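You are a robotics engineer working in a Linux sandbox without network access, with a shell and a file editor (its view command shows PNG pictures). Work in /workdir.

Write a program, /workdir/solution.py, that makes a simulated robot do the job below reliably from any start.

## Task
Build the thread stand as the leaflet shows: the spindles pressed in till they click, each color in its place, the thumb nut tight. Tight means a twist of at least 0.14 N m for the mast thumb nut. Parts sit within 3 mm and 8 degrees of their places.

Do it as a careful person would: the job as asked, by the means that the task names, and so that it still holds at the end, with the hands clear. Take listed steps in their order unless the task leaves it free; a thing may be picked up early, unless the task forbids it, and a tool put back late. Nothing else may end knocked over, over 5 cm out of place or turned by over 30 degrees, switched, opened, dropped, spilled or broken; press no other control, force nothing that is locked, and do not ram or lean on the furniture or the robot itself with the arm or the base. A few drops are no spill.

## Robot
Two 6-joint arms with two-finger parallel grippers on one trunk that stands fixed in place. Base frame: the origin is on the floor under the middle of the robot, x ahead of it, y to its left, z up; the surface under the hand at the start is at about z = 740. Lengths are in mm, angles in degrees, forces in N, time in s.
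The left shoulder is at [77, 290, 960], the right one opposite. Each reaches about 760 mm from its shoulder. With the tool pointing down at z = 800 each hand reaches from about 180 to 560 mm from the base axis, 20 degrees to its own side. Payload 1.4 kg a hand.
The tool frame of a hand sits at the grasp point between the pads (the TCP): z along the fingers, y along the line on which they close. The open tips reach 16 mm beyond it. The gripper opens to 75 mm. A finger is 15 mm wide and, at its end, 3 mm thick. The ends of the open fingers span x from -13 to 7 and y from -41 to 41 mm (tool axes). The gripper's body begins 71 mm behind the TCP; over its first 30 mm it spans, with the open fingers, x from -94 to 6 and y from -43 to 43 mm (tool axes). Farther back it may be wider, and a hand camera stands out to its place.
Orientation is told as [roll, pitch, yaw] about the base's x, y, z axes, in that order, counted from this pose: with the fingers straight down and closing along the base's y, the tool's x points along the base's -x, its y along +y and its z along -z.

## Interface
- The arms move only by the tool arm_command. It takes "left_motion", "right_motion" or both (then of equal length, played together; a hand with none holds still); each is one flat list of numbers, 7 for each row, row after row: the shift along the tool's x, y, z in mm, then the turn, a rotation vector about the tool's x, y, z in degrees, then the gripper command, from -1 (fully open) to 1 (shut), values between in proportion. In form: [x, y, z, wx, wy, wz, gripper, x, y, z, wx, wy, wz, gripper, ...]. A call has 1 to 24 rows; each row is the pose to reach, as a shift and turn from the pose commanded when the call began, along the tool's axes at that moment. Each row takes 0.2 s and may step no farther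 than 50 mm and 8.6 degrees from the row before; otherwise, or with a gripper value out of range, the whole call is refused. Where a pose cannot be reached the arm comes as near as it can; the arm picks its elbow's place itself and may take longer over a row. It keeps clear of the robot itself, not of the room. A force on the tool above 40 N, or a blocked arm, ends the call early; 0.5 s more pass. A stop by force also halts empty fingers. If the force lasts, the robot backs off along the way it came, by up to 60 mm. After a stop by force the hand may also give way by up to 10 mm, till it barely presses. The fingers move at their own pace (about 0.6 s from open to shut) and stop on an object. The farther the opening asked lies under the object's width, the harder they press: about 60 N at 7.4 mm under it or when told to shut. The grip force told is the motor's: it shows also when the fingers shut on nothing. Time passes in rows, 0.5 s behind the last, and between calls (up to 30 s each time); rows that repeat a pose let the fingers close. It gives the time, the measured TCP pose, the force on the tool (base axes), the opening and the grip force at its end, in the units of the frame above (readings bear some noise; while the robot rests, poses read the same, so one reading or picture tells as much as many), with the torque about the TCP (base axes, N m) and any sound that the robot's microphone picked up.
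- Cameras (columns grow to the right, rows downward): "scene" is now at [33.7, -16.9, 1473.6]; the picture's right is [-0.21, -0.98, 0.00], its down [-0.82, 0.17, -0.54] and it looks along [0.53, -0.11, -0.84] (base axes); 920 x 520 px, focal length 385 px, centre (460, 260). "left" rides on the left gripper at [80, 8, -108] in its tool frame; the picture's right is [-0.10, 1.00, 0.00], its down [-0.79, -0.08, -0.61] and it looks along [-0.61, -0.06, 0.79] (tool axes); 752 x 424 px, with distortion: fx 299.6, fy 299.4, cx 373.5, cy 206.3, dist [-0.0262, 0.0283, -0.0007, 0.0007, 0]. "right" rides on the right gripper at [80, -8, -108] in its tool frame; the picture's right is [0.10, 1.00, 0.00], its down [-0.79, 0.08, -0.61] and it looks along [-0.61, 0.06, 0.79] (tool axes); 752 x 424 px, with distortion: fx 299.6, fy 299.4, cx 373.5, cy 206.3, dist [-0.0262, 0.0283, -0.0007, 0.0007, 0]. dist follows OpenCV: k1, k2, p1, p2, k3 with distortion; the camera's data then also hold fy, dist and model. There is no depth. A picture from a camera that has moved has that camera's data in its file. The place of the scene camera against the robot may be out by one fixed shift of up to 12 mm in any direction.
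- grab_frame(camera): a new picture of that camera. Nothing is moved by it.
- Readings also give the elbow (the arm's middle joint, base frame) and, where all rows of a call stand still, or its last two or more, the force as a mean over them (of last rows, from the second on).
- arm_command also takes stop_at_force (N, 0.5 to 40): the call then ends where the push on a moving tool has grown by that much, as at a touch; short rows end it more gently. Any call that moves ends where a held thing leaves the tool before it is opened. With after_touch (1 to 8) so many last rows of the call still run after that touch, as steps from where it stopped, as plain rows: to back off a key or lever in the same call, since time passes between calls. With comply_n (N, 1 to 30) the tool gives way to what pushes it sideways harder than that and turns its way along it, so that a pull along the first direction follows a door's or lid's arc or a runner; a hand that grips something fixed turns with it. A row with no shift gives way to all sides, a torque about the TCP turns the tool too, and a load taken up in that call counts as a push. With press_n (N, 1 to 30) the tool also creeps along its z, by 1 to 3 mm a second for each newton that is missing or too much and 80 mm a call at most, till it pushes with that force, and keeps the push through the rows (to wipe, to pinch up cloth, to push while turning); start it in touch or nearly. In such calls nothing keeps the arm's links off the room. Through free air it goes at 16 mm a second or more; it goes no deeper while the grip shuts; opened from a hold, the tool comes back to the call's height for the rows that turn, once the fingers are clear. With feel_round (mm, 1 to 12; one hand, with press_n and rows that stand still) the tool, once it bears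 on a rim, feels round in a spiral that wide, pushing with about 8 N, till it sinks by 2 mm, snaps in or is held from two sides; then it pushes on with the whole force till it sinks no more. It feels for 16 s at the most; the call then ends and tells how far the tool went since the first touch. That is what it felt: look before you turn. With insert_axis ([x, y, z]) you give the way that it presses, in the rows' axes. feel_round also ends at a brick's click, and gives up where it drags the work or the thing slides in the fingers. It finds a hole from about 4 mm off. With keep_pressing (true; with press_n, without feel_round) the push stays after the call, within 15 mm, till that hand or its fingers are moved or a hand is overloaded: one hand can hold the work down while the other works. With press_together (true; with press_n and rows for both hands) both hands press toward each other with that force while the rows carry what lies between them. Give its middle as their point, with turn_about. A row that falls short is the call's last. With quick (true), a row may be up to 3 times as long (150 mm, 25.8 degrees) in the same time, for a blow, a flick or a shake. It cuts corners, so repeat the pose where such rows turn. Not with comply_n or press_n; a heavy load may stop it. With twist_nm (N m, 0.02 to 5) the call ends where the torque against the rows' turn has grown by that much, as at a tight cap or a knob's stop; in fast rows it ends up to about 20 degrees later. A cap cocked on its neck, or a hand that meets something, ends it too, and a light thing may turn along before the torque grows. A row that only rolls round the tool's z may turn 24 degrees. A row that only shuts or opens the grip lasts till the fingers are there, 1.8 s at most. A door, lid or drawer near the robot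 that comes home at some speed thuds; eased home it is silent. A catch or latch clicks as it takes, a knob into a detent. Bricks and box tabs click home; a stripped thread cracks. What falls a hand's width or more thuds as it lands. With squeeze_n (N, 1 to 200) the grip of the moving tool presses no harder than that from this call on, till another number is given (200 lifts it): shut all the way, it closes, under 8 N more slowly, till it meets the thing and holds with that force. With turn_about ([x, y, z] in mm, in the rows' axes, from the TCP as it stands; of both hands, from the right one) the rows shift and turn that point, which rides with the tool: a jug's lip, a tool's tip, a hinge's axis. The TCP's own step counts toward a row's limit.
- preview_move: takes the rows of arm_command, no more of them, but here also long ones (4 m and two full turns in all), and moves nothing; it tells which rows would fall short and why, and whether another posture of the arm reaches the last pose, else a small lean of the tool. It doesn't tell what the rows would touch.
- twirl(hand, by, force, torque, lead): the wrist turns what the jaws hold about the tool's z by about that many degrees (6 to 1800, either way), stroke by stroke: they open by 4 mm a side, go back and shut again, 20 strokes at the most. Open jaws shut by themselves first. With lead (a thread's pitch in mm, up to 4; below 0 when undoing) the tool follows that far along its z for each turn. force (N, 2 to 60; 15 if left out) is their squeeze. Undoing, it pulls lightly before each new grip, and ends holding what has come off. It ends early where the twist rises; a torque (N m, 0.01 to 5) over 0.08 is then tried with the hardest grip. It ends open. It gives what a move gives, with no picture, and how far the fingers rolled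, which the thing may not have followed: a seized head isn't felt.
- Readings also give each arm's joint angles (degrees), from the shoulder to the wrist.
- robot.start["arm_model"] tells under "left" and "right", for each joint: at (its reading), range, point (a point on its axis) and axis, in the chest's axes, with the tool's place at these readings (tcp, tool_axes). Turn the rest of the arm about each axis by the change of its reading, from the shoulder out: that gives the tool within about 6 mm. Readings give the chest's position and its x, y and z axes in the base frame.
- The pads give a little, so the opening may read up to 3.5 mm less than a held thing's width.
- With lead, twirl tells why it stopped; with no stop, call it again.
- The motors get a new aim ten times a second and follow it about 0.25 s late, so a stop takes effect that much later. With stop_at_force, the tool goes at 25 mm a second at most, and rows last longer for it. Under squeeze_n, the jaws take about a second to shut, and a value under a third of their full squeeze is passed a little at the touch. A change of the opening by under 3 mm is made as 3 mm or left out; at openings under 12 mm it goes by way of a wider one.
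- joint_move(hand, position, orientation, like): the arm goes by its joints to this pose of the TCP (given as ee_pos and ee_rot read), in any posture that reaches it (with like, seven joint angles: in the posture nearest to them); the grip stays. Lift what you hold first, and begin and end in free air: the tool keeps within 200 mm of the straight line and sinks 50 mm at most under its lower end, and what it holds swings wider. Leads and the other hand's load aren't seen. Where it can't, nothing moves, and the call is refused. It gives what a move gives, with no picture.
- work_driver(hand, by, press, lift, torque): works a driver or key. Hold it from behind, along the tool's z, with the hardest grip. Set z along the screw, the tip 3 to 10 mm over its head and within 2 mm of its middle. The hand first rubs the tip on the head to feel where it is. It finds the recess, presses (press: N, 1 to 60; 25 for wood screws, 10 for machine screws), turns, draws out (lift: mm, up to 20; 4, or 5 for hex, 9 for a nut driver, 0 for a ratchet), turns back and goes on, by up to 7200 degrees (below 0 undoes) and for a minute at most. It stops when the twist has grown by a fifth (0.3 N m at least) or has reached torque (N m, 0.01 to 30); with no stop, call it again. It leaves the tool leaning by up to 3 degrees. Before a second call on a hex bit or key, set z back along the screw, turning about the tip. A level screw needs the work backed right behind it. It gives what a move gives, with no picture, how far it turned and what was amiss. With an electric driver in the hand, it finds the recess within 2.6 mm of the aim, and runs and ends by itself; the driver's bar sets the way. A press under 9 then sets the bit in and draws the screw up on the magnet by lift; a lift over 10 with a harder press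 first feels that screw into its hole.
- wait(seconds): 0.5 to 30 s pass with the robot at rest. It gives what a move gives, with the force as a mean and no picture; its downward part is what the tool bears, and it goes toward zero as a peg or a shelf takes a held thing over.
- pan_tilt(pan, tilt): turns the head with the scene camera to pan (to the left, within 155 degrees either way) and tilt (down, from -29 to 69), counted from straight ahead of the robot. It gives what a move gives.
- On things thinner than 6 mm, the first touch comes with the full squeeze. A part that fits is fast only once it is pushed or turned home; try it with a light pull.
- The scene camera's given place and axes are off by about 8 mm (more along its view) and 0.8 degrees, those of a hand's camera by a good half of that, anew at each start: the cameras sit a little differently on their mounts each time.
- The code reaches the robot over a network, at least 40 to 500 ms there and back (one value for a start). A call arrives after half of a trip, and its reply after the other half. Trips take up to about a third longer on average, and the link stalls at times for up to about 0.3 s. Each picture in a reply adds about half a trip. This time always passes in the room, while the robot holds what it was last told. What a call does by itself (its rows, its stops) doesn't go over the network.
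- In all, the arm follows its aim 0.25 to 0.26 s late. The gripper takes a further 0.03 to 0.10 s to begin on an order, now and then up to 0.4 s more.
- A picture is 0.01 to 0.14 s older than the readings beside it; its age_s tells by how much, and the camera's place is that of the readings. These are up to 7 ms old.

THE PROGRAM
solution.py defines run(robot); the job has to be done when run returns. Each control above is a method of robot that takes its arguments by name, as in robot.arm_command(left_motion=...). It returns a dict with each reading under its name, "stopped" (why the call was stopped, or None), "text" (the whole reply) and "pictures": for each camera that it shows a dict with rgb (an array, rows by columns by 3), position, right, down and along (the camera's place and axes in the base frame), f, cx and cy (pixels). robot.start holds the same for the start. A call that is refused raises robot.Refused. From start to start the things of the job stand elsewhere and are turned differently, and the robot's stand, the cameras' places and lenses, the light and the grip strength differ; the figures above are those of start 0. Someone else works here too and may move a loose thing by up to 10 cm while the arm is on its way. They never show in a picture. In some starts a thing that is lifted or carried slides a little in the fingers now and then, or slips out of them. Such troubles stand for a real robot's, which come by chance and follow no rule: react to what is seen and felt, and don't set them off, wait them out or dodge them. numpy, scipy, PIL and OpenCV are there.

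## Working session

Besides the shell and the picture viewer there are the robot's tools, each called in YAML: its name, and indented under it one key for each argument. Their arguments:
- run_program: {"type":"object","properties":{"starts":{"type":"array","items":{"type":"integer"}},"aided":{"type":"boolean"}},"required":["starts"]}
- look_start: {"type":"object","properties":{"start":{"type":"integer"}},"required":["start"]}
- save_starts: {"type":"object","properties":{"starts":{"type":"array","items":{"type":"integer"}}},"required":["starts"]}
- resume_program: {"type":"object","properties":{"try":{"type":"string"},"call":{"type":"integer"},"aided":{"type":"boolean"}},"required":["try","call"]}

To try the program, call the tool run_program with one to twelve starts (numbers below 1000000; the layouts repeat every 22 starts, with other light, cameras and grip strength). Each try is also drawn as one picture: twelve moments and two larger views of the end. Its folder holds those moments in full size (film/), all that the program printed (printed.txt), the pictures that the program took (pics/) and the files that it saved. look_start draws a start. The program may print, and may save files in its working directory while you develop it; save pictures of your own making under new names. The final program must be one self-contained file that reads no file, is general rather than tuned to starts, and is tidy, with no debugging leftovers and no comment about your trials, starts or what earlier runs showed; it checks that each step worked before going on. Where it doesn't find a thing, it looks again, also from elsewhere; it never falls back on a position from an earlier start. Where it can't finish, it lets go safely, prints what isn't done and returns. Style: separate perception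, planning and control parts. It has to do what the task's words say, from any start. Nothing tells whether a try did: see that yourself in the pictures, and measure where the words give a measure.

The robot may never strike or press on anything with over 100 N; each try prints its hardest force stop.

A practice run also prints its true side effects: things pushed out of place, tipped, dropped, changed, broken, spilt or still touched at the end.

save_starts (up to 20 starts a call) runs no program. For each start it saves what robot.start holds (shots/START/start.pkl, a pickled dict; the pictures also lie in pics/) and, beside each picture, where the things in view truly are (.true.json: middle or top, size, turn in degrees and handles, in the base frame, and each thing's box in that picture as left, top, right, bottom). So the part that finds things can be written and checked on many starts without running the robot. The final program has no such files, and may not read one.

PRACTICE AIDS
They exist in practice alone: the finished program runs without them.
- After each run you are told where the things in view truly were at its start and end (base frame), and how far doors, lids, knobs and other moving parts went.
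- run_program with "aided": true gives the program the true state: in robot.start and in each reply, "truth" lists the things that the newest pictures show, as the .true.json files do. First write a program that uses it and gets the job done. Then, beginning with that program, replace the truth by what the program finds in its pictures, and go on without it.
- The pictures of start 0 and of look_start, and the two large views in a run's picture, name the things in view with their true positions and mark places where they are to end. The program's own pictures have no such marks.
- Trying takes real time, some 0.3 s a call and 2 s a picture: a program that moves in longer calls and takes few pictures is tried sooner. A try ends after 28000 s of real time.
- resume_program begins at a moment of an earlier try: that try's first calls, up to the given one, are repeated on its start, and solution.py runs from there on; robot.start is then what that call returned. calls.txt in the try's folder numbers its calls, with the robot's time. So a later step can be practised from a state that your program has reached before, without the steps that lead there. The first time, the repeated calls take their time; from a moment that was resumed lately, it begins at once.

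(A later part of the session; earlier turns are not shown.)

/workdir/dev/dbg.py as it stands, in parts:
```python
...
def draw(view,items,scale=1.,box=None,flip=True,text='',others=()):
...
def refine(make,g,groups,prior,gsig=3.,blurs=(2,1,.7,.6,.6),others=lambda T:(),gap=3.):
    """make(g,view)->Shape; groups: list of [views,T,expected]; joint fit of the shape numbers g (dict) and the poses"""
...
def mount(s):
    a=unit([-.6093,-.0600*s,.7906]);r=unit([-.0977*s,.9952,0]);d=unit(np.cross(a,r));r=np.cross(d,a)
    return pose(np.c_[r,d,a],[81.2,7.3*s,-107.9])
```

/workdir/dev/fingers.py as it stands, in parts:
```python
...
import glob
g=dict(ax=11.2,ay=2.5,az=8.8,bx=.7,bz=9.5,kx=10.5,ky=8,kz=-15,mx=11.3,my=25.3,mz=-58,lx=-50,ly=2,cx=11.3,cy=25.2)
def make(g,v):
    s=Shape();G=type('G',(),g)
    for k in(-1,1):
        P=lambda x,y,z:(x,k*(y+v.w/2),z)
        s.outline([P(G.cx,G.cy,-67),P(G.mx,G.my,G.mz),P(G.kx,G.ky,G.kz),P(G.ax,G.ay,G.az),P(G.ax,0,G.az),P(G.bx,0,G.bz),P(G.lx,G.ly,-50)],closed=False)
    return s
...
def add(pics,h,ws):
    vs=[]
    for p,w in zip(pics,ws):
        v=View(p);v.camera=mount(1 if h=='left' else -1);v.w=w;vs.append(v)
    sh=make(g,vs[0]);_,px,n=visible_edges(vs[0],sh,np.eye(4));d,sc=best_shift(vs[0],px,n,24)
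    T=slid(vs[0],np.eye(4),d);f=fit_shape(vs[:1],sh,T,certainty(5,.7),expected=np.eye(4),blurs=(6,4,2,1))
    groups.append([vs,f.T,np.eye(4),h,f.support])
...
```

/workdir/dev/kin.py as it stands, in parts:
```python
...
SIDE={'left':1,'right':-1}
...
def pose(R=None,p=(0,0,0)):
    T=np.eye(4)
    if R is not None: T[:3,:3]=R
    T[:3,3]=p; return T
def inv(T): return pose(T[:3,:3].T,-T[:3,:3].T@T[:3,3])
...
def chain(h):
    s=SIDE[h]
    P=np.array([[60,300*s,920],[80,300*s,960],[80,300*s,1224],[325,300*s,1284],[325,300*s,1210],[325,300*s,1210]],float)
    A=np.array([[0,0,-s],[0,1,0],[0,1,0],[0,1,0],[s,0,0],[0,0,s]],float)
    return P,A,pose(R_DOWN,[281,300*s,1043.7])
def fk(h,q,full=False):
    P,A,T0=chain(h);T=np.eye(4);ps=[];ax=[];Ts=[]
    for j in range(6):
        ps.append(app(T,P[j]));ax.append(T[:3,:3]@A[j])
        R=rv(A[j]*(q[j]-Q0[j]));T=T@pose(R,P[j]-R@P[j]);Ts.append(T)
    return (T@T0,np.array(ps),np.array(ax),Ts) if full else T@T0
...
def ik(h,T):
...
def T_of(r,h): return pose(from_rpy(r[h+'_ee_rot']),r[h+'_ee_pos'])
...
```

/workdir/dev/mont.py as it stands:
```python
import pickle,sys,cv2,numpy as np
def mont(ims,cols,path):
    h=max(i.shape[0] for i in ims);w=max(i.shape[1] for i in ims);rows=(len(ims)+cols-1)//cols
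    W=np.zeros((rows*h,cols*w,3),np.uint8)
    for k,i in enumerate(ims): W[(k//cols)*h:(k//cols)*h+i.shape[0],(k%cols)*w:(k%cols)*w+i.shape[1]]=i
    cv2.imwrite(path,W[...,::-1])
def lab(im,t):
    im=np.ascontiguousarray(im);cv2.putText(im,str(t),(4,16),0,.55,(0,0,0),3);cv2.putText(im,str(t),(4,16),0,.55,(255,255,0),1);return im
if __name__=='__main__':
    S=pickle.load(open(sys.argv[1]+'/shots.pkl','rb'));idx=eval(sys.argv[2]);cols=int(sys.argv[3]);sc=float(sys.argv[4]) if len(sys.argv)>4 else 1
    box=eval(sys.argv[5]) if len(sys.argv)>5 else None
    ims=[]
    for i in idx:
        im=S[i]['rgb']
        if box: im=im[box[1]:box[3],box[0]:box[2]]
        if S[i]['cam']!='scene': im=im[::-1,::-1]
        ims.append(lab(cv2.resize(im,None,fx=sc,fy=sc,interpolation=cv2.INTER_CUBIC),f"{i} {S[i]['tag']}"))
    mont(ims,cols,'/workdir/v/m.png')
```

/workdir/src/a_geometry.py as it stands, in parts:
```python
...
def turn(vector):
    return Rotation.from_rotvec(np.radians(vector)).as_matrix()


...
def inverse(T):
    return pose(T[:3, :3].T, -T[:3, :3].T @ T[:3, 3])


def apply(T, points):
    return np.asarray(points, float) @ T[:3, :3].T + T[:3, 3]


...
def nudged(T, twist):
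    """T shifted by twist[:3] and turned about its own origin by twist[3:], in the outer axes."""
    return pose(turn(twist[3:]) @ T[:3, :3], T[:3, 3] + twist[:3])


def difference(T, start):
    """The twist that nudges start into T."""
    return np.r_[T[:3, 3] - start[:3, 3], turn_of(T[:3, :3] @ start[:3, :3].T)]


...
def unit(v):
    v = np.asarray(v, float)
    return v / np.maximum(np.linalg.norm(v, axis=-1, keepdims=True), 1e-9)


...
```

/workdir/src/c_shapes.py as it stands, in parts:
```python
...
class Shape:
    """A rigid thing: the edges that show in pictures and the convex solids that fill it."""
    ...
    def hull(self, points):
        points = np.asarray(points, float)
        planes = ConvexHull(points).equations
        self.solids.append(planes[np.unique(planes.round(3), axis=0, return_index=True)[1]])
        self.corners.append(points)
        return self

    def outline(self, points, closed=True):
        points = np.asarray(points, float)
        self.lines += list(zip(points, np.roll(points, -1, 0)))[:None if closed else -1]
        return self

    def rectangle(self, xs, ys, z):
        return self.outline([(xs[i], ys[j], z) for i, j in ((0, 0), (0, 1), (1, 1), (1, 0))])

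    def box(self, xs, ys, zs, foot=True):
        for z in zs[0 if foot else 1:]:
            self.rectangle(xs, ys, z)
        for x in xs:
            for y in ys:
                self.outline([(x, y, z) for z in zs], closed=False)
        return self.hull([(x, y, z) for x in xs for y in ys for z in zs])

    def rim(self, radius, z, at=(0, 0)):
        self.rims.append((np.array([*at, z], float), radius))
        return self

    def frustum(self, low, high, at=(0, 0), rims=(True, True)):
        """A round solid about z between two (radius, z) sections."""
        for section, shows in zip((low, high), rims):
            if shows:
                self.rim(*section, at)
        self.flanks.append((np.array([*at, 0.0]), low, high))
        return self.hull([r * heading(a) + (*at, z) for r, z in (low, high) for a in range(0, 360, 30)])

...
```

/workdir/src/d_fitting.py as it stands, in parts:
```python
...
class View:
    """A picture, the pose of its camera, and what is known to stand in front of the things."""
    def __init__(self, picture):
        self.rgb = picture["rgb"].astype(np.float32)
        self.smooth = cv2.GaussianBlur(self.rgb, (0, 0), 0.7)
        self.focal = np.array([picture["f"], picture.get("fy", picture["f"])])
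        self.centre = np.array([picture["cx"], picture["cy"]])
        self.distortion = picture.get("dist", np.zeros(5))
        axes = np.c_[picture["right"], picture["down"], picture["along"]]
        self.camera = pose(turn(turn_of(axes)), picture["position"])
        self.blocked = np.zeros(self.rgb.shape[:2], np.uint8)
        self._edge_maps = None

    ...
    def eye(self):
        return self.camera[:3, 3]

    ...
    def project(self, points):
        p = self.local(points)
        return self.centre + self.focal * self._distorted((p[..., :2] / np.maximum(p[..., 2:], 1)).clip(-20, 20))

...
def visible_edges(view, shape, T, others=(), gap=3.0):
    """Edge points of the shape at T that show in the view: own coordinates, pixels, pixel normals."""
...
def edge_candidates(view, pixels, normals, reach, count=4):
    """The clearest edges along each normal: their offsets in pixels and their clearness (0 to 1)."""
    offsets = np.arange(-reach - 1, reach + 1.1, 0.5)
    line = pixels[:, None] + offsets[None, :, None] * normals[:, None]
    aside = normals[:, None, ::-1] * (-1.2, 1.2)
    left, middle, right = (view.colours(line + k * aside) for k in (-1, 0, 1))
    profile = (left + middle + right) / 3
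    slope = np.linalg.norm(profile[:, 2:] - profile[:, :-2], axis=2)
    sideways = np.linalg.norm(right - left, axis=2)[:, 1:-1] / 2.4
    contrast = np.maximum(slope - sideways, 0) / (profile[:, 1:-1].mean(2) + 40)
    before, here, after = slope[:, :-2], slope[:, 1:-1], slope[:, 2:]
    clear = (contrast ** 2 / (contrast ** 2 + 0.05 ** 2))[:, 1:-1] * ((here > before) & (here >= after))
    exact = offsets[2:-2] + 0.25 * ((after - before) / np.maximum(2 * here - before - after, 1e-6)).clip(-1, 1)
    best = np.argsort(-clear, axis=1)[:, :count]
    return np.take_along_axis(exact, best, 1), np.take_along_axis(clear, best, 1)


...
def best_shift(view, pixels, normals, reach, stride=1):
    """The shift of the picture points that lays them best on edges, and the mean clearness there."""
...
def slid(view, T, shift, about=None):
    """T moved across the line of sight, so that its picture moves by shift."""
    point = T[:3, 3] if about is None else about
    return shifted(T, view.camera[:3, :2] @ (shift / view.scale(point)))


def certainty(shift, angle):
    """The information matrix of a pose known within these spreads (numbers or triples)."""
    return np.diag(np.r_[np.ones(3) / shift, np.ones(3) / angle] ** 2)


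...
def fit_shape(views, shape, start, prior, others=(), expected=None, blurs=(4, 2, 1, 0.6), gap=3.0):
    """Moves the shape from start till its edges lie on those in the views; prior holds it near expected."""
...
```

View /workdir/v/m.png

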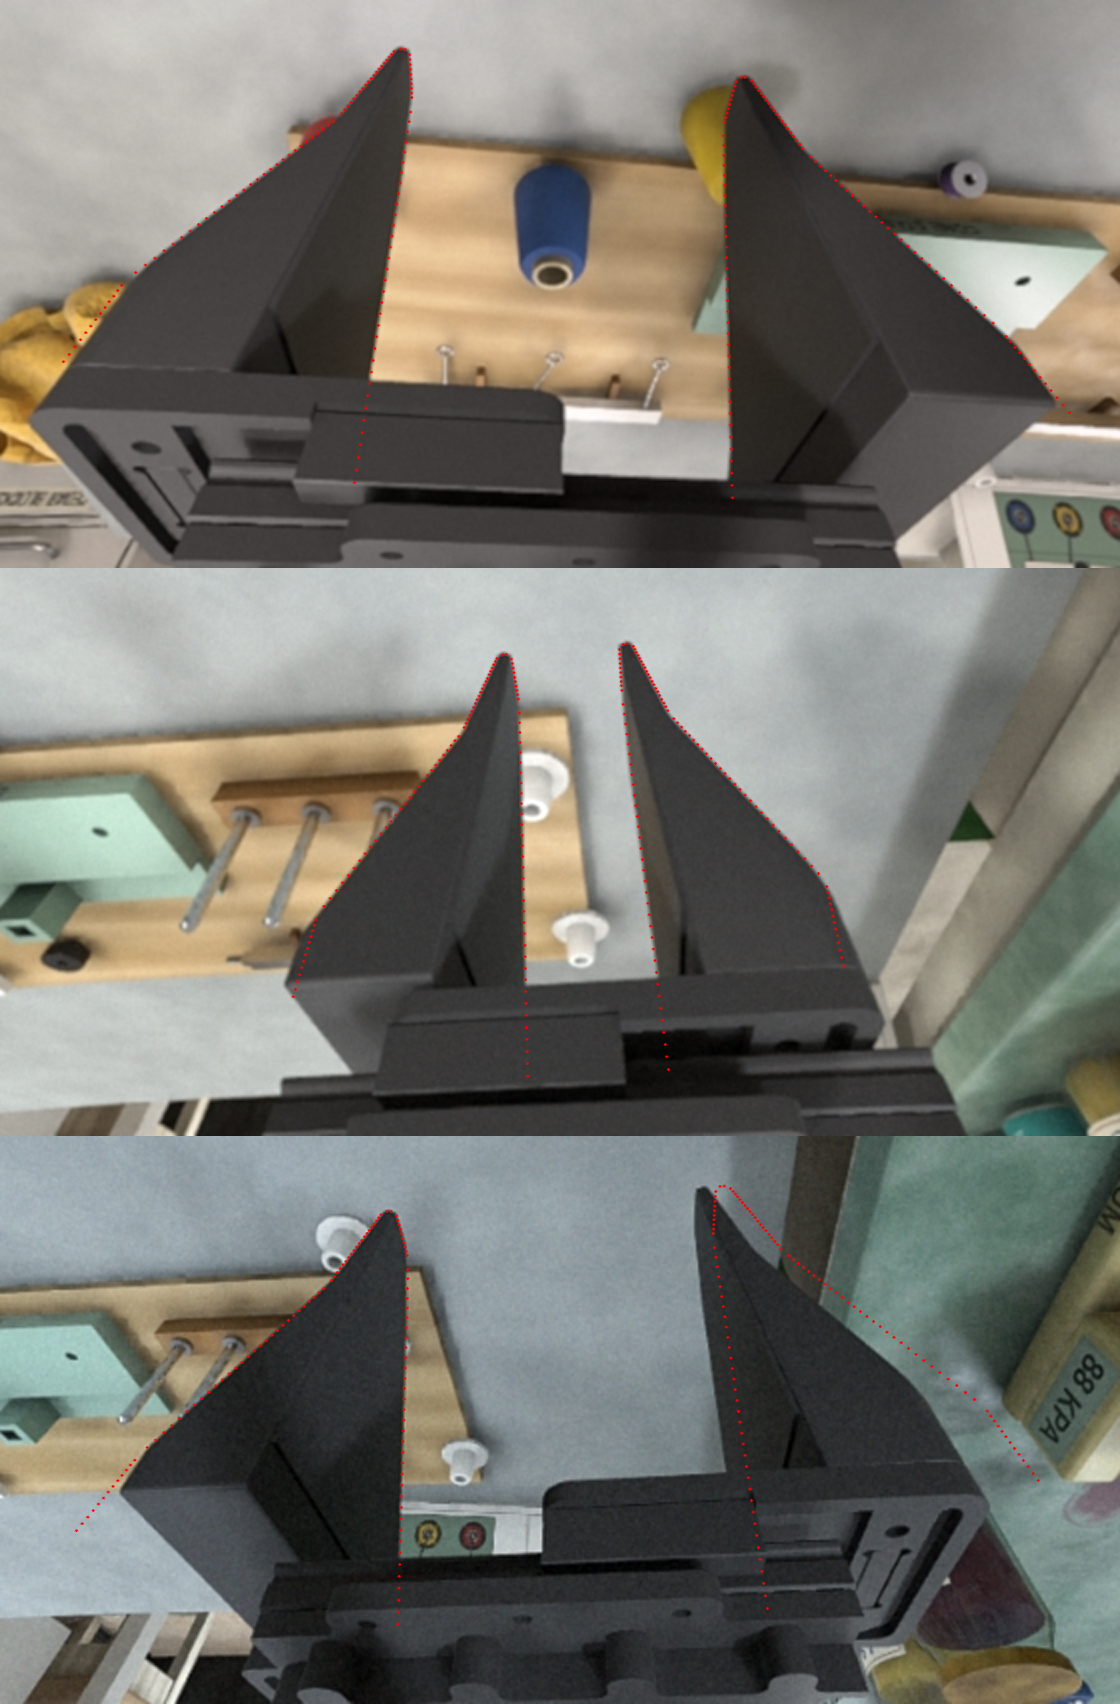

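```bash
cd /workdir/dev; python3 - <<'E'
s=open('fingers.py').read()
s=s.replace("g=dict(ax=11.2,ay=2.5,az=8.8,bx=.7,bz=9.5,kx=10.5,ky=8,kz=-15,mx=11.3,my=25.3,mz=-58,lx=-50,ly=2,cx=11.3,cy=25.2)","g=dict(ax=7.6,ay=2.85,az=15.8,bx=-6,bz=14.8,kx=7.3,ky=7.8,kz=-10.7,mx=8.4,my=22.3,mz=-48,lx=-44,ly=1.8,iy=0)")
s=s.replace("P(G.cx,G.cy,-67),","").replace("P(G.mx,G.my,G.mz)","P(G.mx,G.my,-48)").replace("P(G.lx,G.ly,-50)","P(G.lx,G.ly,-30)").replace("P(G.ax,0,G.az),P(G.bx,0,G.bz)","P(G.ax,G.iy,G.az),P(G.bx,G.iy,G.bz)")
s=s.replace("""sh=make(g,vs[0]);_,px,n=visible_edges(vs[0],sh,np.eye(4));d,sc=best_shift(vs[0],px,n,24)
    T=slid(vs[0],np.eye(4),d);f=fit_shape(vs[:1],sh,T,certainty(5,.7),expected=np.eye(4),blurs=(6,4,2,1))""",
"""sh=make(g,vs[0]);c=[]
    for dz in np.arange(-15,16,3):
        T=pose(None,vs[0].camera[:3,2]*dz);_,px,n=visible_edges(vs[0],sh,T);d,sc=best_shift(vs[0],px,n,30,2);c.append((sc,slid(vs[0],T,d)))
    T=max(c,key=lambda x:x[0])[1];f=fit_shape(vs[:1],sh,T,certainty(5,.4),expected=np.eye(4),blurs=(4,2,1))""")
open('fingers.py','w').write(s)
E
python3 fingers.py
cat > cal.py <<'E'
from dbg import *
import kin
def fingers(w):
    s=Shape()
    for k in(-1,1):
        P=lambda x,y,z:(x,k*(y+w/2),z)
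        s.hull([P(7.5,0,16),P(7.5,2.9,16),P(-6,0,15),P(-6,2.9,15),P(7.5,8,-10.5),P(7.5,0,-10.5),P(-27.5,0,-10.5),P(-27.5,8,-10.5)])
        s.hull([P(7.5,8,-10.5),P(7.5,0,-10.5),P(-27.5,0,-10.5),P(-27.5,8,-10.5),P(8.5,25,-54),P(8.5,1,-54),P(-64,2,-54),P(-64,25,-54),P(8.5,25,-75),P(8.5,1,-75)])
    s.hull([(x,y,z) for x in(-94,9) for y in(-w/2-26,w/2+26) for z in(-56,-75)])
    s.hull([(x,y,z) for x in(-94,9) for y in(-46,46) for z in(-66,-110)])
    return s
def mask(v,sh,T):
    for c in sh.corners: cv2.fillConvexPoly(v.blocked,cv2.convexHull(np.rint(v.project(apply(T,c))).astype(np.int32)),1)
    v.blocked=cv2.dilate(v.blocked,np.ones((7,7),np.uint8))
def handcal(p,h):
    v=View(p);v.camera=mount(kin.SIDE[h]);w=p['read'][h+'_grip_width'];sh=Shape();c=[]
    for k in(-1,1): sh.outline([(x,k*(y+w/2),z) for x,y,z in[(8.4,22.3,-48),(7.3,7.8,-10.7),(7.6,2.85,15.8),(7.6,0,15.8),(-6,0,14.8),(-43.6,1.8,-30)]],closed=False)
    for dz in np.arange(-15,16,3):
        T=pose(None,v.camera[:3,2]*dz);_,px,n=visible_edges(v,sh,T);d,sc=best_shift(v,px,n,30,2);c.append((sc,slid(v,T,d)))
    T=max(c,key=lambda x:x[0])[1];f=fit_shape([v],sh,T,certainty(5,.4),expected=np.eye(4),blurs=(4,2,1,.6))
    return inverse(f.T)@v.camera
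g=dict(xn=-56.5,xs=18.5,xr=56.5,zf=16,zr=8,hx=-26.5,hy=75,hr=4.3,sx=38.5,sw=13,sz=40,si=6.4,px=38.5,py=-80,br=8,bz=20,pr=2.8,pz=40,bn=-76.5,bf=183.5,rx=-31.5,ry=210,rl=58,rw=13,rz=16)
def stand(g,v=None):
    G=type('G',(),g);s=Shape()
    s.box((G.xn,G.xs),(-110,110),(0,G.zf)).box((G.xs,G.xr),(-110,110),(0,G.zr))
    for y in(-G.hy,0,G.hy): s.rim(G.hr,G.zf,(G.hx,y))
    s.box((G.sx-G.sw,G.sx+G.sw),(-G.sw,G.sw),(G.zr,G.sz)).rectangle((G.sx-G.si,G.sx+G.si),(-G.si,G.si),G.sz)
    s.frustum((G.br,G.zr),(G.br,G.bz),(G.px,G.py)).frustum((G.pr,G.bz),(G.pr,G.pz),(G.px,G.py))
    s.box((G.bn,G.bf),(-360,360),(-11,0),foot=False)
    s.box((G.rx-G.rw,G.rx+G.rw),(G.ry-G.rl,G.ry+G.rl),(0,G.rz))
    return s
if __name__=='__main__':
    groups=[];sh=stand(g)
    for r,b in((20,(454.5,-70,751)),(11,(504.5,30,751))):
        S=pickle.load(open(f'../runs/006_start{r}/shots.pkl','rb'));B=pose(None,b)
        for h,i in(('right',1),('left',39)):
            M=handcal(S[i],h);print(r,h,difference(M,mount(kin.SIDE[h])))
            for p in S:
                if p['cam']!=h or p['tag']!='cal': continue
                v=View(p);F=kin.T_of(p['read'],h);v.camera=F@M;mask(v,fingers(75),F);c=[]
                for a in(-6,-3,0,3,6):
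                  for dz in(-16,-8,0,8,16):
                    T=nudged(B,np.r_[v.camera[:3,2]*dz,v.camera[:3,2]*a]);_,px,n=visible_edges(v,sh,T,gap=7);d,sc=best_shift(v,px,n,45,3);c.append((sc,slid(v,T,d)))
                c.sort(key=lambda x:-x[0])
                f=max((fit_shape([v],sh,T,certainty(15,4),expected=B,blurs=(6,4,3,2,1,.6)) for _,T in c[:3]),key=lambda f:f.support)
                v._edge_maps=None
                groups.append([[v],f.T,B,r,h,p['read'],M,f.support])
            print(np.array([x[7] for x in groups[-34:]]))
    pickle.dump([[None]+x[1:] for x in groups],open('cal0.pkl','wb'))
    g=refine(stand,g,[x for x in groups[::2] if x[7]>.25],certainty(15,4),blurs=(3,2,1,.7,.6))
    mont([draw(x[0][0],[(stand(g),x[1])],1.25) for x in groups[0:128:32]],2,'../v/m.png')
E
time python3 cal.py
```

```text
[0.92 0.92 0.93 0.94 0.88 0.9  0.88 0.94 0.92 0.94 0.92 0.94 0.93 0.88 0.95 0.94 0.9  0.93 0.89 0.93 0.92 0.91 0.92 0.93 0.91 0.93 0.93 0.91 0.91 0.92 0.93 0.95 0.92
 0.95 0.89 0.91 0.94 0.92 0.91 0.92 0.95 0.94 0.93 0.9  0.92 0.94 0.88 0.93 0.91 0.92 0.94 0.95 0.94 0.94 0.87 0.93 0.93 0.95 0.89 0.94]
rms 0.21 ax=7.90(0.39) ay=2.82(0.04) az=14.79(0.40) bx=-5.40(0.40) bz=13.95(0.41) kx=8.11(0.39) ky=7.51(0.05) kz=-12.27(0.40) mx=8.26(0.40) my=22.34(0.20) mz=-48.00(6.00) lx=-43.38(0.55) ly=1.81(0.05) iy=-0.04(0.03)
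left 30 [-0.37 -1.18  0.65  0.16 -0.02  0.07] [3.29 2.91 5.25 0.23 0.21 0.24]
right 30 [ 0.64  0.75 -0.68  0.05  0.01 -0.03] [3.18 2.97 4.39 0.22 0.24 0.22]
20 right [-3.42 -1.68  5.92 -0.12 -0.03  0.03]
[0.57 0.56 0.52 0.56 0.51 0.54 0.55 0.54 0.58 0.55 0.54 0.49 0.49 0.62 0.6  0.59 0.53 0.46 0.54 0.5  0.55 0.54 0.56 0.55 0.53 0.55 0.5  0.48 0.49 0.57 0.56
 0.57 0.62 0.54]
20 left [ 0.44  0.06  6.71 -0.47  0.15  0.12]
[0.55 0.48 0.5  0.57 0.53 0.52 0.53 0.53 0.67 0.56 0.48 0.55 0.58 0.59 0.59 0.58 0.54 0.58 0.52 0.52 0.49 0.6  0.6  0.59 0.55 0.38 0.5  0.57 0.58 0.58 0.57
 0.57 0.55 0.55]
11 right [-3.89 -1.04 -1.1  -0.01 -0.11 -0.12]
[0.54 0.53 0.55 0.52 0.53 0.51 0.5  0.51 0.59 0.54 0.44 0.49 0.5  0.52 0.49 0.5  0.49 0.52 0.51 0.48 0.51 0.5  0.5  0.51 0.51 0.53 0.5  0.5  0.48 0.49 0.49
 0.49 0.55 0.57]
11 left [-2.08  4.05  1.95 -0.21  0.01  0.15]
[0.5  0.61 0.51 0.65 0.53 0.5  0.51 0.5  0.56 0.59 0.59 0.54 0.5  0.59 0.59 0.58 0.5  0.58 0.62 0.69 0.53 0.61 0.61 0.6  0.55 0.5  0.52 0.56 0.54 0.52 0.52
 0.51 0.57 0.52]
rms 0.37 xn=-53.85(0.23) xs=20.97(0.23) xr=58.66(0.23) zf=17.11(0.02) zr=9.02(0.03) hx=-22.93(0.23) hy=75.22(0.02) hr=3.97(0.01) sx=41.23(0.23) sw=12.92(0.01) sz=39.09(0.03) si=6.13(0.02) px=41.10(0.23) py=-80.30(0.02) br=7.75(0.02) bz=21.27(0.04) pr=2.54(0.02) pz=38.67(0.05) bn=-74.39(0.23) bf=184.12(0.23) rx=-29.37(0.23) ry=209.88(0.06) rl=59.77(0.05) rw=11.97(0.01) rz=15.66(0.03)
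real	1m19.066s
user	1m16.875s
sys	0m1.925s
```

View /workdir/v/m.png

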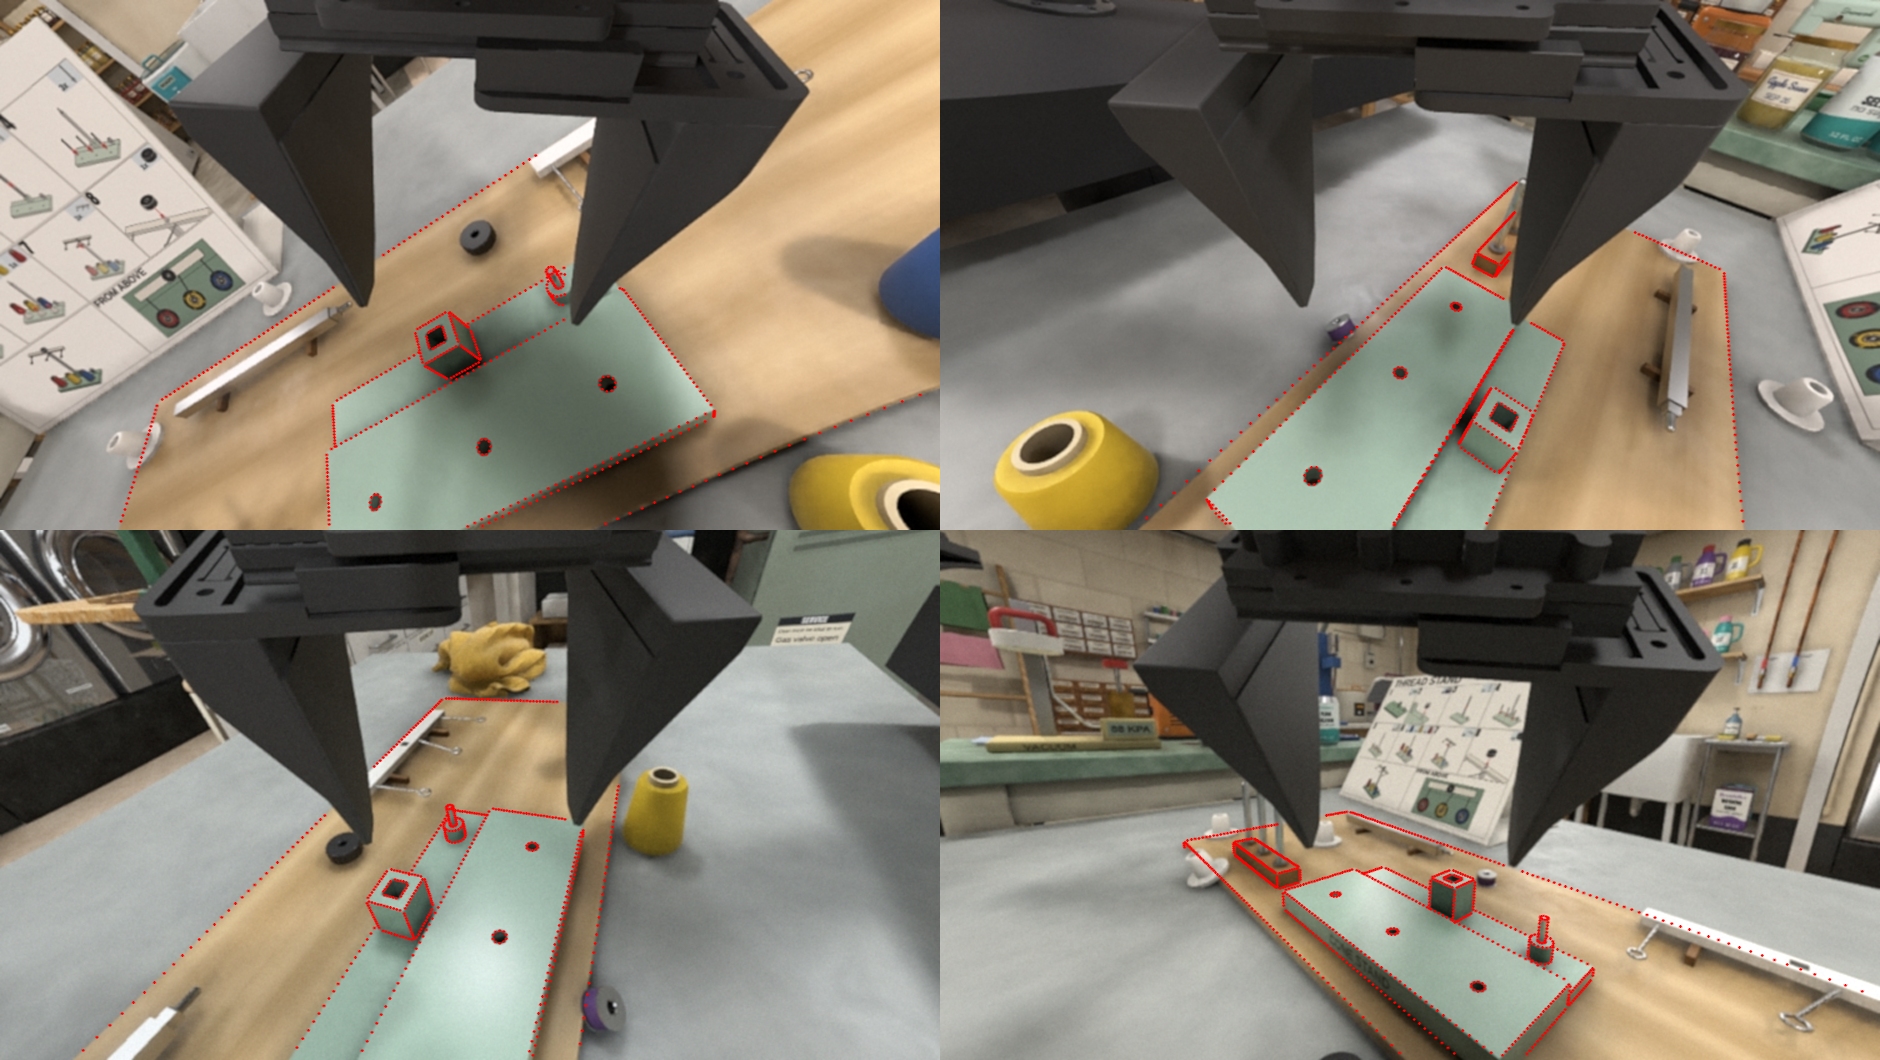

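```bash
cd /workdir/dev; cat > cal2.py <<'E'
from cal import *
import d_fitting,dbg
G0=pickle.load(open('cal0.pkl','rb'))
pics=[]
for r in(20,11):
    S=pickle.load(open(f'../runs/006_start{r}/shots.pkl','rb'))
    for h in('right','left'): pics+=[p for p in S if p['cam']==h and p['tag']=='cal']
g=dict(xs=18.6,zf=18,zr=10,hx=-25.3,hy=75,hr=4.1,sx=38.8,sw=13,si=6.3,px=38.8,py=-80,br=8,bz=22,pr=2.7,pz=40,bn=-76.5,bf=183,bl=360,zb=0.5,z0=0.5,rx=-31.5,ry=210,rl=60,rw=12,rz=16,xr=56.5)
def stand(g,v=None):
    G=type('G',(),g);s=Shape()
    s.box((-56.5,G.xs),(-110,110),(G.z0,G.zf)).box((G.xs,G.xr),(-110,110),(G.z0,G.zr))
    for y in(-G.hy,0,G.hy): s.rim(G.hr,G.zf,(G.hx,y))
    s.box((G.sx-G.sw,G.sx+G.sw),(-G.sw,G.sw),(G.zr,40)).rectangle((G.sx-G.si,G.sx+G.si),(-G.si,G.si),40)
    s.frustum((G.br,G.zr),(G.br,G.bz),(G.px,G.py)).frustum((G.pr,G.bz),(G.pr,G.pz),(G.px,G.py))
    s.box((G.bn,G.bf),(-G.bl,G.bl),(-11,G.zb),foot=False)
    s.box((G.rx-G.rw,G.rx+G.rw),(G.ry-G.rl,G.ry+G.rl),(G.z0,G.rz))
    return s
def load(gam,sel):
    gs=[]
    for x,p in list(zip(G0,pics))[sel]:
        v=View(p);F=kin.T_of(p['read'],x[4]);v.camera=F@x[6];mask(v,fingers(75),F)
        v.smooth=cv2.GaussianBlur((v.rgb/160)**gam*160,(0,0),.7);v.rgb=None;gs.append([[v]]+x[1:])
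    return gs
if __name__=='__main__':
  for gam in(1,1.6,2.2):
    print(gam);refine(stand,g,load(gam,slice(0,None,3)),certainty(15,4),blurs=(2,1,.7,.6,.6))
E
time python3 cal2.py
```

```text
1
rms 0.31 xs=18.36(0.02) zf=18.11(0.03) zr=9.81(0.03) hx=-25.48(0.02) hy=75.13(0.03) hr=3.97(0.02) sx=38.67(0.03) sw=12.89(0.01) si=6.12(0.02) px=38.62(0.03) py=-80.23(0.02) br=7.76(0.02) bz=22.11(0.04) pr=2.54(0.02) pz=39.51(0.06) bn=-76.42(0.02) bf=182.75(0.13) bl=360.04(0.13) zb=-0.17(0.06) z0=2.47(0.04) rx=-32.68(0.03) ry=208.25(0.08) rl=59.32(0.07) rw=11.98(0.02) rz=17.62(0.05) xr=56.14(0.04)
1.6
rms 0.31 xs=18.31(0.02) zf=18.02(0.03) zr=9.73(0.03) hx=-25.53(0.02) hy=75.17(0.03) hr=4.15(0.01) sx=38.67(0.03) sw=12.91(0.01) si=6.33(0.02) px=38.62(0.03) py=-80.27(0.02) br=7.82(0.02) bz=22.15(0.04) pr=2.61(0.02) pz=39.52(0.06) bn=-76.44(0.02) bf=183.00(0.13) bl=360.26(0.13) zb=-0.22(0.06) z0=2.36(0.04) rx=-32.74(0.03) ry=208.24(0.08) rl=59.34(0.07) rw=12.00(0.02) rz=17.64(0.05) xr=56.14(0.04)
2.2
rms 0.31 xs=18.28(0.02) zf=17.94(0.03) zr=9.67(0.03) hx=-25.57(0.02) hy=75.20(0.03) hr=4.29(0.01) sx=38.66(0.03) sw=12.92(0.01) si=6.48(0.02) px=38.61(0.03) py=-80.30(0.02) br=7.86(0.02) bz=22.19(0.04) pr=2.66(0.02) pz=39.54(0.06) bn=-76.43(0.02) bf=183.22(0.13) bl=360.46(0.13) zb=-0.28(0.06) z0=2.26(0.04) rx=-32.81(0.03) ry=208.20(0.08) rl=59.37(0.07) rw=12.01(0.02) rz=17.67(0.05) xr=56.15(0.04)
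real	1m32.434s
user	1m28.287s
sys	0m0.960s
```

```bash
cd /workdir/dev; python3 - <<'E'
s=open('../src/d_fitting.py').read()
s=s.replace("self.smooth = cv2.GaussianBlur(self.rgb, (0, 0), 0.7)","self.light = cv2.GaussianBlur(self.rgb ** 2 / 160, (0, 0), 0.7)").replace("self.smooth","self.light")
s=s.replace("(profile[:, 1:-1].mean(2) + 40)","(profile[:, 1:-1].mean(2) + 15)").replace("(contrast ** 2 + 0.05 ** 2)","(contrast ** 2 + 0.09 ** 2)")
open('../src/d_fitting.py','w').write(s)
s=open('cal2.py').read()
s=s.replace("v.smooth=cv2.GaussianBlur((v.rgb/160)**gam*160,(0,0),.7);","").replace("hy=75,","W=109.7,xn=-56.2,").replace("G.hy","75").replace("110","G.W").replace("(-56.5,","(G.xn,").replace("(G.z0,G.rz)","(G.zb,G.rz)").replace("z0=0.5","z0=2").replace("sx=38.8,","").replace("G.sx","38.5").replace("hx=-25.3","hx=-25.5")
s=s[:s.index("if __name__")]+'''
if __name__=='__main__':
    gs=load(2,slice(None));g=refine(stand,g,gs[::2],certainty(15,4),blurs=(2,1,1,.7,.6,.6));out=[]
    sh=stand(g)
    for x in gs:
        f=fit_shape(x[0],sh,x[1],certainty(15,4),expected=x[2],blurs=(3,2,1,.6,.6));out.append(dict(run=x[3],h=x[4],read=x[5],M=x[6],B=x[2],T=f.T,info=f.evidence,sup=f.support,cam=x[0][0].camera))
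    pickle.dump(out,open('cal1.pkl','wb'))
'''
open('cal2.py','w').write(s)
E
time python3 cal2.py
cat > cal3.py <<'E'
from dbg import *
import kin
from scipy.optimize import least_squares
D=pickle.load(open('cal1.pkl','rb'))
print('fit sd',np.median([np.sqrt(np.diag(np.linalg.inv(d['info']))) for d in D],0))
MASS=[(1,[80,0,1092],1.47),(2,[200,0,1275],.98),(3,[340,0,1250],.47),(4,[325,0,1200],.4),(5,[325,0,1140],.7)]
def torques(h,q):
    T,ps,ax,Ts=kin.fk(h,q,True);t=np.zeros(6)
    for l,c,m in MASS:
        p=apply(Ts[l],np.array(c,float)+[0,300*kin.SIDE[h],0])
        for j in range(l+1): t[j]+=ax[j]@np.cross((p-ps[j])/1000,[0,0,-9.81*m])
    return t
if __name__=='__main__':
 for run in(20,11):
  for h in('right','left'):
    E=[d for d in D if d['run']==run and d['h']==h];dq=[];Q=[]
    for d in E:
        F=kin.T_of(d['read'],h);true=d['B']@inverse(d['T'])@F;q=kin.ik(h,F);qt=kin.ik(h,true);d['true']=true;d['q']=q;d['tau']=torques(h,q)
        dq.append(qt-q if qt is not None else q*np.nan);Q.append(q)
    dq=np.array(dq);print(run,h,'dq mean',np.nanmean(dq,0),'sd',np.nanstd(dq,0),'pose err',np.mean([difference(d['true'],kin.T_of(d['read'],h)) for d in E],0))
    if run==20 and h=='right':
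        for d,x in list(zip(E,dq))[:18]: print(d['q'].round(0),x,d['tau'])
E
python3 cal3.py
```

```text
rms 0.29 xs=18.19(0.02) zf=18.03(0.02) zr=9.70(0.03) hx=-25.56(0.03) W=109.75(0.03) xn=-56.49(0.03) hr=4.24(0.01) sw=12.89(0.01) si=6.42(0.02) px=38.44(0.03) py=-80.09(0.03) br=7.80(0.02) bz=22.23(0.04) pr=2.64(0.01) pz=39.41(0.05) bn=-76.27(0.04) bf=182.95(0.10) bl=359.68(0.13) zb=-0.29(0.04) z0=2.68(0.03) rx=-31.37(0.04) ry=210.23(0.08) rl=59.87(0.05) rw=11.99(0.01) rz=15.83(0.04) xr=56.02(0.03)
fit sd [0.15 0.12 0.22 0.07 0.09 0.06]
20 right dq mean [-0.56  2.38 -3.22  3.47 -0.08 -2.42] sd [0.32 0.67 1.49 0.94 0.23 0.33] pose err [ 2.1  -4.83 -3.07 -2.08  1.94  1.65]
[12. 32. 92. 42. 65. 40.] [-0.33  2.39 -3.63  3.93  0.14 -2.1 ] [ 0.    9.82  5.26  0.41  0.21 -0.  ]
[ 21.  16. 101.  44.  74. -31.] [-0.26  2.19 -2.7   3.19  0.1  -1.98] [ 0.    7.88  5.58  0.54  0.13 -0.  ]
[ 18.  16. 109.  33.  66. -51.] [ 0.    1.99 -2.69  3.42  0.19 -2.04] [0.   7.84 5.44 0.59 0.2  0.  ]
[ 27.   7. 116.  35.  81. -89.] [-0.37  1.76 -1.73  2.56 -0.06 -2.07] [0.   6.58 5.55 0.63 0.08 0.  ]
[ 25.  10. 122.  17.  75. -39.] [-0.11  1.99 -2.45  3.28  0.17 -2.15] [ 0.    6.94  5.43  0.81  0.11 -0.  ]
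[ 38.  36.  81.  51. 110.  47.] [-0.89  2.3  -3.5   3.66 -0.28 -2.71] [ 0.   10.43  5.39  0.36 -0.17 -0.  ]
[ 39.  36.  81.  52. 110.  48.] [-1.01  2.47 -3.57  3.73 -0.24 -2.7 ] [ 0.   10.4   5.38  0.35 -0.17  0.  ]
[ 39.  37.  79.  52. 110.  48.] [-0.72  2.28 -3.43  3.59 -0.27 -2.72] [ 0.   10.51  5.4   0.35 -0.17 -0.  ]
[ 41.  14. 107.  37. 100. -41.] [-0.66  2.04 -2.15  2.75 -0.07 -2.44] [ 0.    7.65  5.53  0.6  -0.08  0.  ]
[ 41.  26.  85.  56. 106.  30.] [-0.78  2.34 -3.17  3.41 -0.21 -2.67] [ 0.    9.2   5.51  0.4  -0.14  0.  ]
[25. 48. 58. 68. 81.  1.] [-0.47  3.83 -6.77  5.56  0.13 -2.19] [ 0.   11.63  5.35  0.22  0.08 -0.  ]
[ 50.  19. 106.  37. 120.  34.] [-1.24  1.77 -1.8   2.14 -0.3  -3.17] [ 0.    8.09  5.38  0.51 -0.25 -0.  ]
[ 39.   8. 121.  20. 103.  20.] [-0.94  1.99 -2.05  2.64 -0.31 -2.73] [ 0.    6.78  5.54  0.82 -0.1  -0.  ]
[ 38.  45.  53.  78.  99. -13.] [-0.51  4.   -6.6   5.26  0.13 -2.17] [ 0.   11.26  5.24  0.16 -0.08 -0.  ]
[ 39.  45.  54.  78.  99. -13.] [-0.57  3.96 -6.45  5.27  0.   -2.3 ] [ 0.   11.25  5.23  0.15 -0.08 -0.  ]
[ 39.  44.  56.  77.  99. -13.] [-0.68  3.94 -6.16  5.07  0.02 -2.25] [ 0.   11.15  5.24  0.14 -0.08  0.  ]
[ 29.  15. 112.  25.  85.  -6.] [-0.43  2.18 -2.76  3.42 -0.07 -2.34] [0.   7.69 5.54 0.75 0.04 0.  ]
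[ 51.  29.  94.  46. 126.  58.] [-1.1   1.77 -2.27  2.47 -0.27 -3.3 ] [ 0.    9.32  5.25  0.34 -0.3   0.  ]
20 left dq mean [ 0.28 -0.47  0.72 -0.62  0.59  1.02] sd [0.17 0.24 0.47 0.36 0.14 0.16] pose err [-0.87 -0.87  0.64 -0.11 -0.39  0.83]
11 right dq mean [-0.73  1.06 -1.6   2.11 -0.34  2.61] sd [0.17 0.9  1.77 1.07 0.19 0.19] pose err [-0.32 -4.73 -3.04  0.21  2.07 -2.83]
11 left dq mean [ 1.17 -3.14  4.83 -4.73  1.04  2.27] sd [0.38 0.64 1.75 1.27 0.38 0.3 ] pose err [-3.16 -7.01  4.02 -1.52 -2.6   1.26]
real	1m0.716s
user	0m56.118s
sys	0m0.868s
```

```bash
cd /workdir/dev; cat > cal4.py <<'E'
from cal3 import *
import sys
def model(h,q,tau,x):
    P,A,T0=kin.chain(h);qq=q+x['off']+np.r_[0,x['flex']*tau[1:5]/[10,5,.7,.3],0]+x['gain']*(q-[20,30,90,40,90,0])/50;T=np.eye(4)
    for j in range(6):
        if j in(2,3): T=T@pose(None,x['len'][j-2]*unit(P[j]-P[j-1]))
        if j in(1,2,3,4): 
            R=turn(x['skew'][2*j-2]*(X if j<4 else Y)+x['skew'][2*j-1]*Z);T=T@pose(R,P[j]-R@P[j])
        R=turn(A[j]*(qq[j]-kin.Q0[j]));T=T@pose(R,P[j]-R@P[j])
    B=pose(turn(np.r_[x['tilt'],0]),P[0]+x['base'])@pose(None,-P[0])
    return B@T@T0@pose(turn(x['mrot']),x['mpos'])
SZ=dict(off=(6,3),flex=(4,1),base=(3,10),tilt=(2,1),mpos=(3,2),mrot=(3,.5),len=(2,3),gain=(6,.5),skew=(8,.5))
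for use in(['off'],['off','base'],['off','mpos','mrot'],['off','flex','mpos','mrot'],['off','flex','mpos','mrot','base'],['off','flex','mpos','mrot','base','tilt'],list(SZ)):
  print(use)
  for run in(20,11):
   for h in('right','left'):
    E=[d for d in D if d['run']==run and d['h']==h]
    for d in E:
        F=kin.T_of(d['read'],h);d['true']=d['B']@inverse(d['T'])@F;d['q']=kin.ik(h,F);d['tau']=torques(h,d['q'])
    sig=np.concatenate([np.full(SZ[k][0],SZ[k][1]) for k in use])
    def un(v):
        x={k:np.zeros(n) for k,(n,_) in SZ.items()};i=0
        for k in use: x[k]=v[i:i+SZ[k][0]];i+=SZ[k][0]
        return x
    def res(v):
        x=un(v);return np.array([difference(d['true'],model(h,d['q'],d['tau'],x)) for d in E])
    s=least_squares(lambda v:np.r_[(res(v)/[.6,.6,.6,.15,.15,.15]).ravel(),v/sig],np.zeros(len(sig)),max_nfev=6)
    print('  ',run,h,res(s.x).std(0),*([f'{k}{v}' for k,v in un(s.x).items() if k in use] if len(use) in(4,5) else []))
E
time python3 cal4.py
```

```text
fit sd [0.15 0.12 0.22 0.07 0.09 0.06]
['off']
   20 right [2.02 1.74 1.79 0.15 0.09 0.16]
   20 left [0.97 1.09 0.94 0.11 0.13 0.15]
   11 right [1.2  1.16 0.8  0.15 0.21 0.16]
   11 left [2.17 2.32 4.24 0.2  0.38 0.2 ]
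['off', 'base']
   20 right [0.81 0.83 0.58 0.12 0.1  0.15]
   20 left [0.95 0.83 0.73 0.12 0.09 0.16]
   11 right [0.95 1.01 0.86 0.11 0.15 0.16]
   11 left [2.57 1.08 1.77 0.19 0.22 0.21]
['off', 'mpos', 'mrot']
   20 right [1.24 1.28 1.83 0.15 0.12 0.14]
   20 left [0.75 1.   0.85 0.11 0.13 0.15]
   11 right [0.7  0.95 0.93 0.12 0.17 0.17]
   11 left [2.24 2.16 4.13 0.31 0.28 0.21]
['off', 'flex', 'mpos', 'mrot']
   20 right [0.88 1.19 0.76 0.24 0.19 0.15] off[-0.6   2.71 -2.59  2.34 -0.06 -2.38] flex[-1.25  0.96 -0.12 -0.37] mpos[-2.66  0.06 -0.82] mrot[-0.13  0.39 -0.07]
   20 left [0.66 0.87 0.72 0.16 0.09 0.13] off[ 0.24 -0.81  0.92 -0.66  0.52  0.94] flex[ 0.45 -0.23  0.11  0.45] mpos[-1.26  0.01 -0.82] mrot[-0.05 -0.15 -0.03]
   11 right [0.71 0.97 0.82 0.11 0.16 0.16] off[-0.64  1.05  1.2   1.23 -0.11  2.67] flex[-0.31 -1.26 -0.19  0.09] mpos[-2.08  0.22 -2.14] mrot[-0.23  0.07  0.06]
   11 left [1.98 1.9  1.41 0.38 0.23 0.24] off[ 0.89 -6.74  4.29 -3.47  0.61  2.  ] flex[ 3.47 -0.99  1.07  1.39] mpos[ 0.09 -1.14  6.31] mrot[-0.22 -0.58 -0.  ]
['off', 'flex', 'mpos', 'mrot', 'base']
   20 right [0.4  0.68 0.54 0.08 0.09 0.14] off[-0.18 -0.4   0.68  2.22 -0.01 -1.98] flex[ 0.21 -0.07  0.04  0.1 ] base[10.22  2.62 -1.37] mpos[-1.72  0.31 -0.87] mrot[ 0.02  0.11 -0.07]
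   20 left [0.65 0.66 0.7  0.08 0.08 0.14] off[-0.15  0.18 -0.08 -0.58  0.48  0.6 ] flex[ 0.11 -0.13  0.2   0.28] base[-4.56 -0.48 -0.26] mpos[-1.72  0.02 -1.44] mrot[ 0.08 -0.04 -0.02]
   11 right [0.73 0.85 0.8  0.08 0.12 0.16] off[-0.24  1.07  1.99  0.88 -0.05  3.01] flex[-0.39 -1.37 -0.36  0.2 ] base[ 3.06 -2.09  3.68] mpos[-1.55  0.16 -1.08] mrot[-0.11 -0.02  0.08]
   11 left [2.04 0.85 1.33 0.12 0.2  0.2 ] off[-0.3  -4.81 -0.17 -2.54  0.51  1.  ] flex[2.87 0.64 1.03 0.57] base[-10.91  -5.53 -12.21] mpos[-2.82 -1.09 -2.43] mrot[ 0.18 -0.04  0.03]
['off', 'flex', 'mpos', 'mrot', 'base', 'tilt']
   20 right [0.39 0.68 0.35 0.08 0.09 0.11]
   20 left [0.63 0.66 0.42 0.07 0.08 0.11]
   11 right [0.74 0.86 0.63 0.09 0.12 0.13]
   11 left [1.89 0.82 0.92 0.1  0.18 0.12]
['off', 'flex', 'base', 'tilt', 'mpos', 'mrot', 'len', 'gain', 'skew']
   20 right [0.38 0.66 0.35 0.08 0.09 0.1 ]
   20 left [0.59 0.62 0.4  0.07 0.07 0.1 ]
   11 right [0.68 0.85 0.59 0.08 0.11 0.13]
   11 left [1.19 0.76 0.63 0.1  0.11 0.12]
real	0m26.048s
user	0m24.965s
sys	0m0.185s
```

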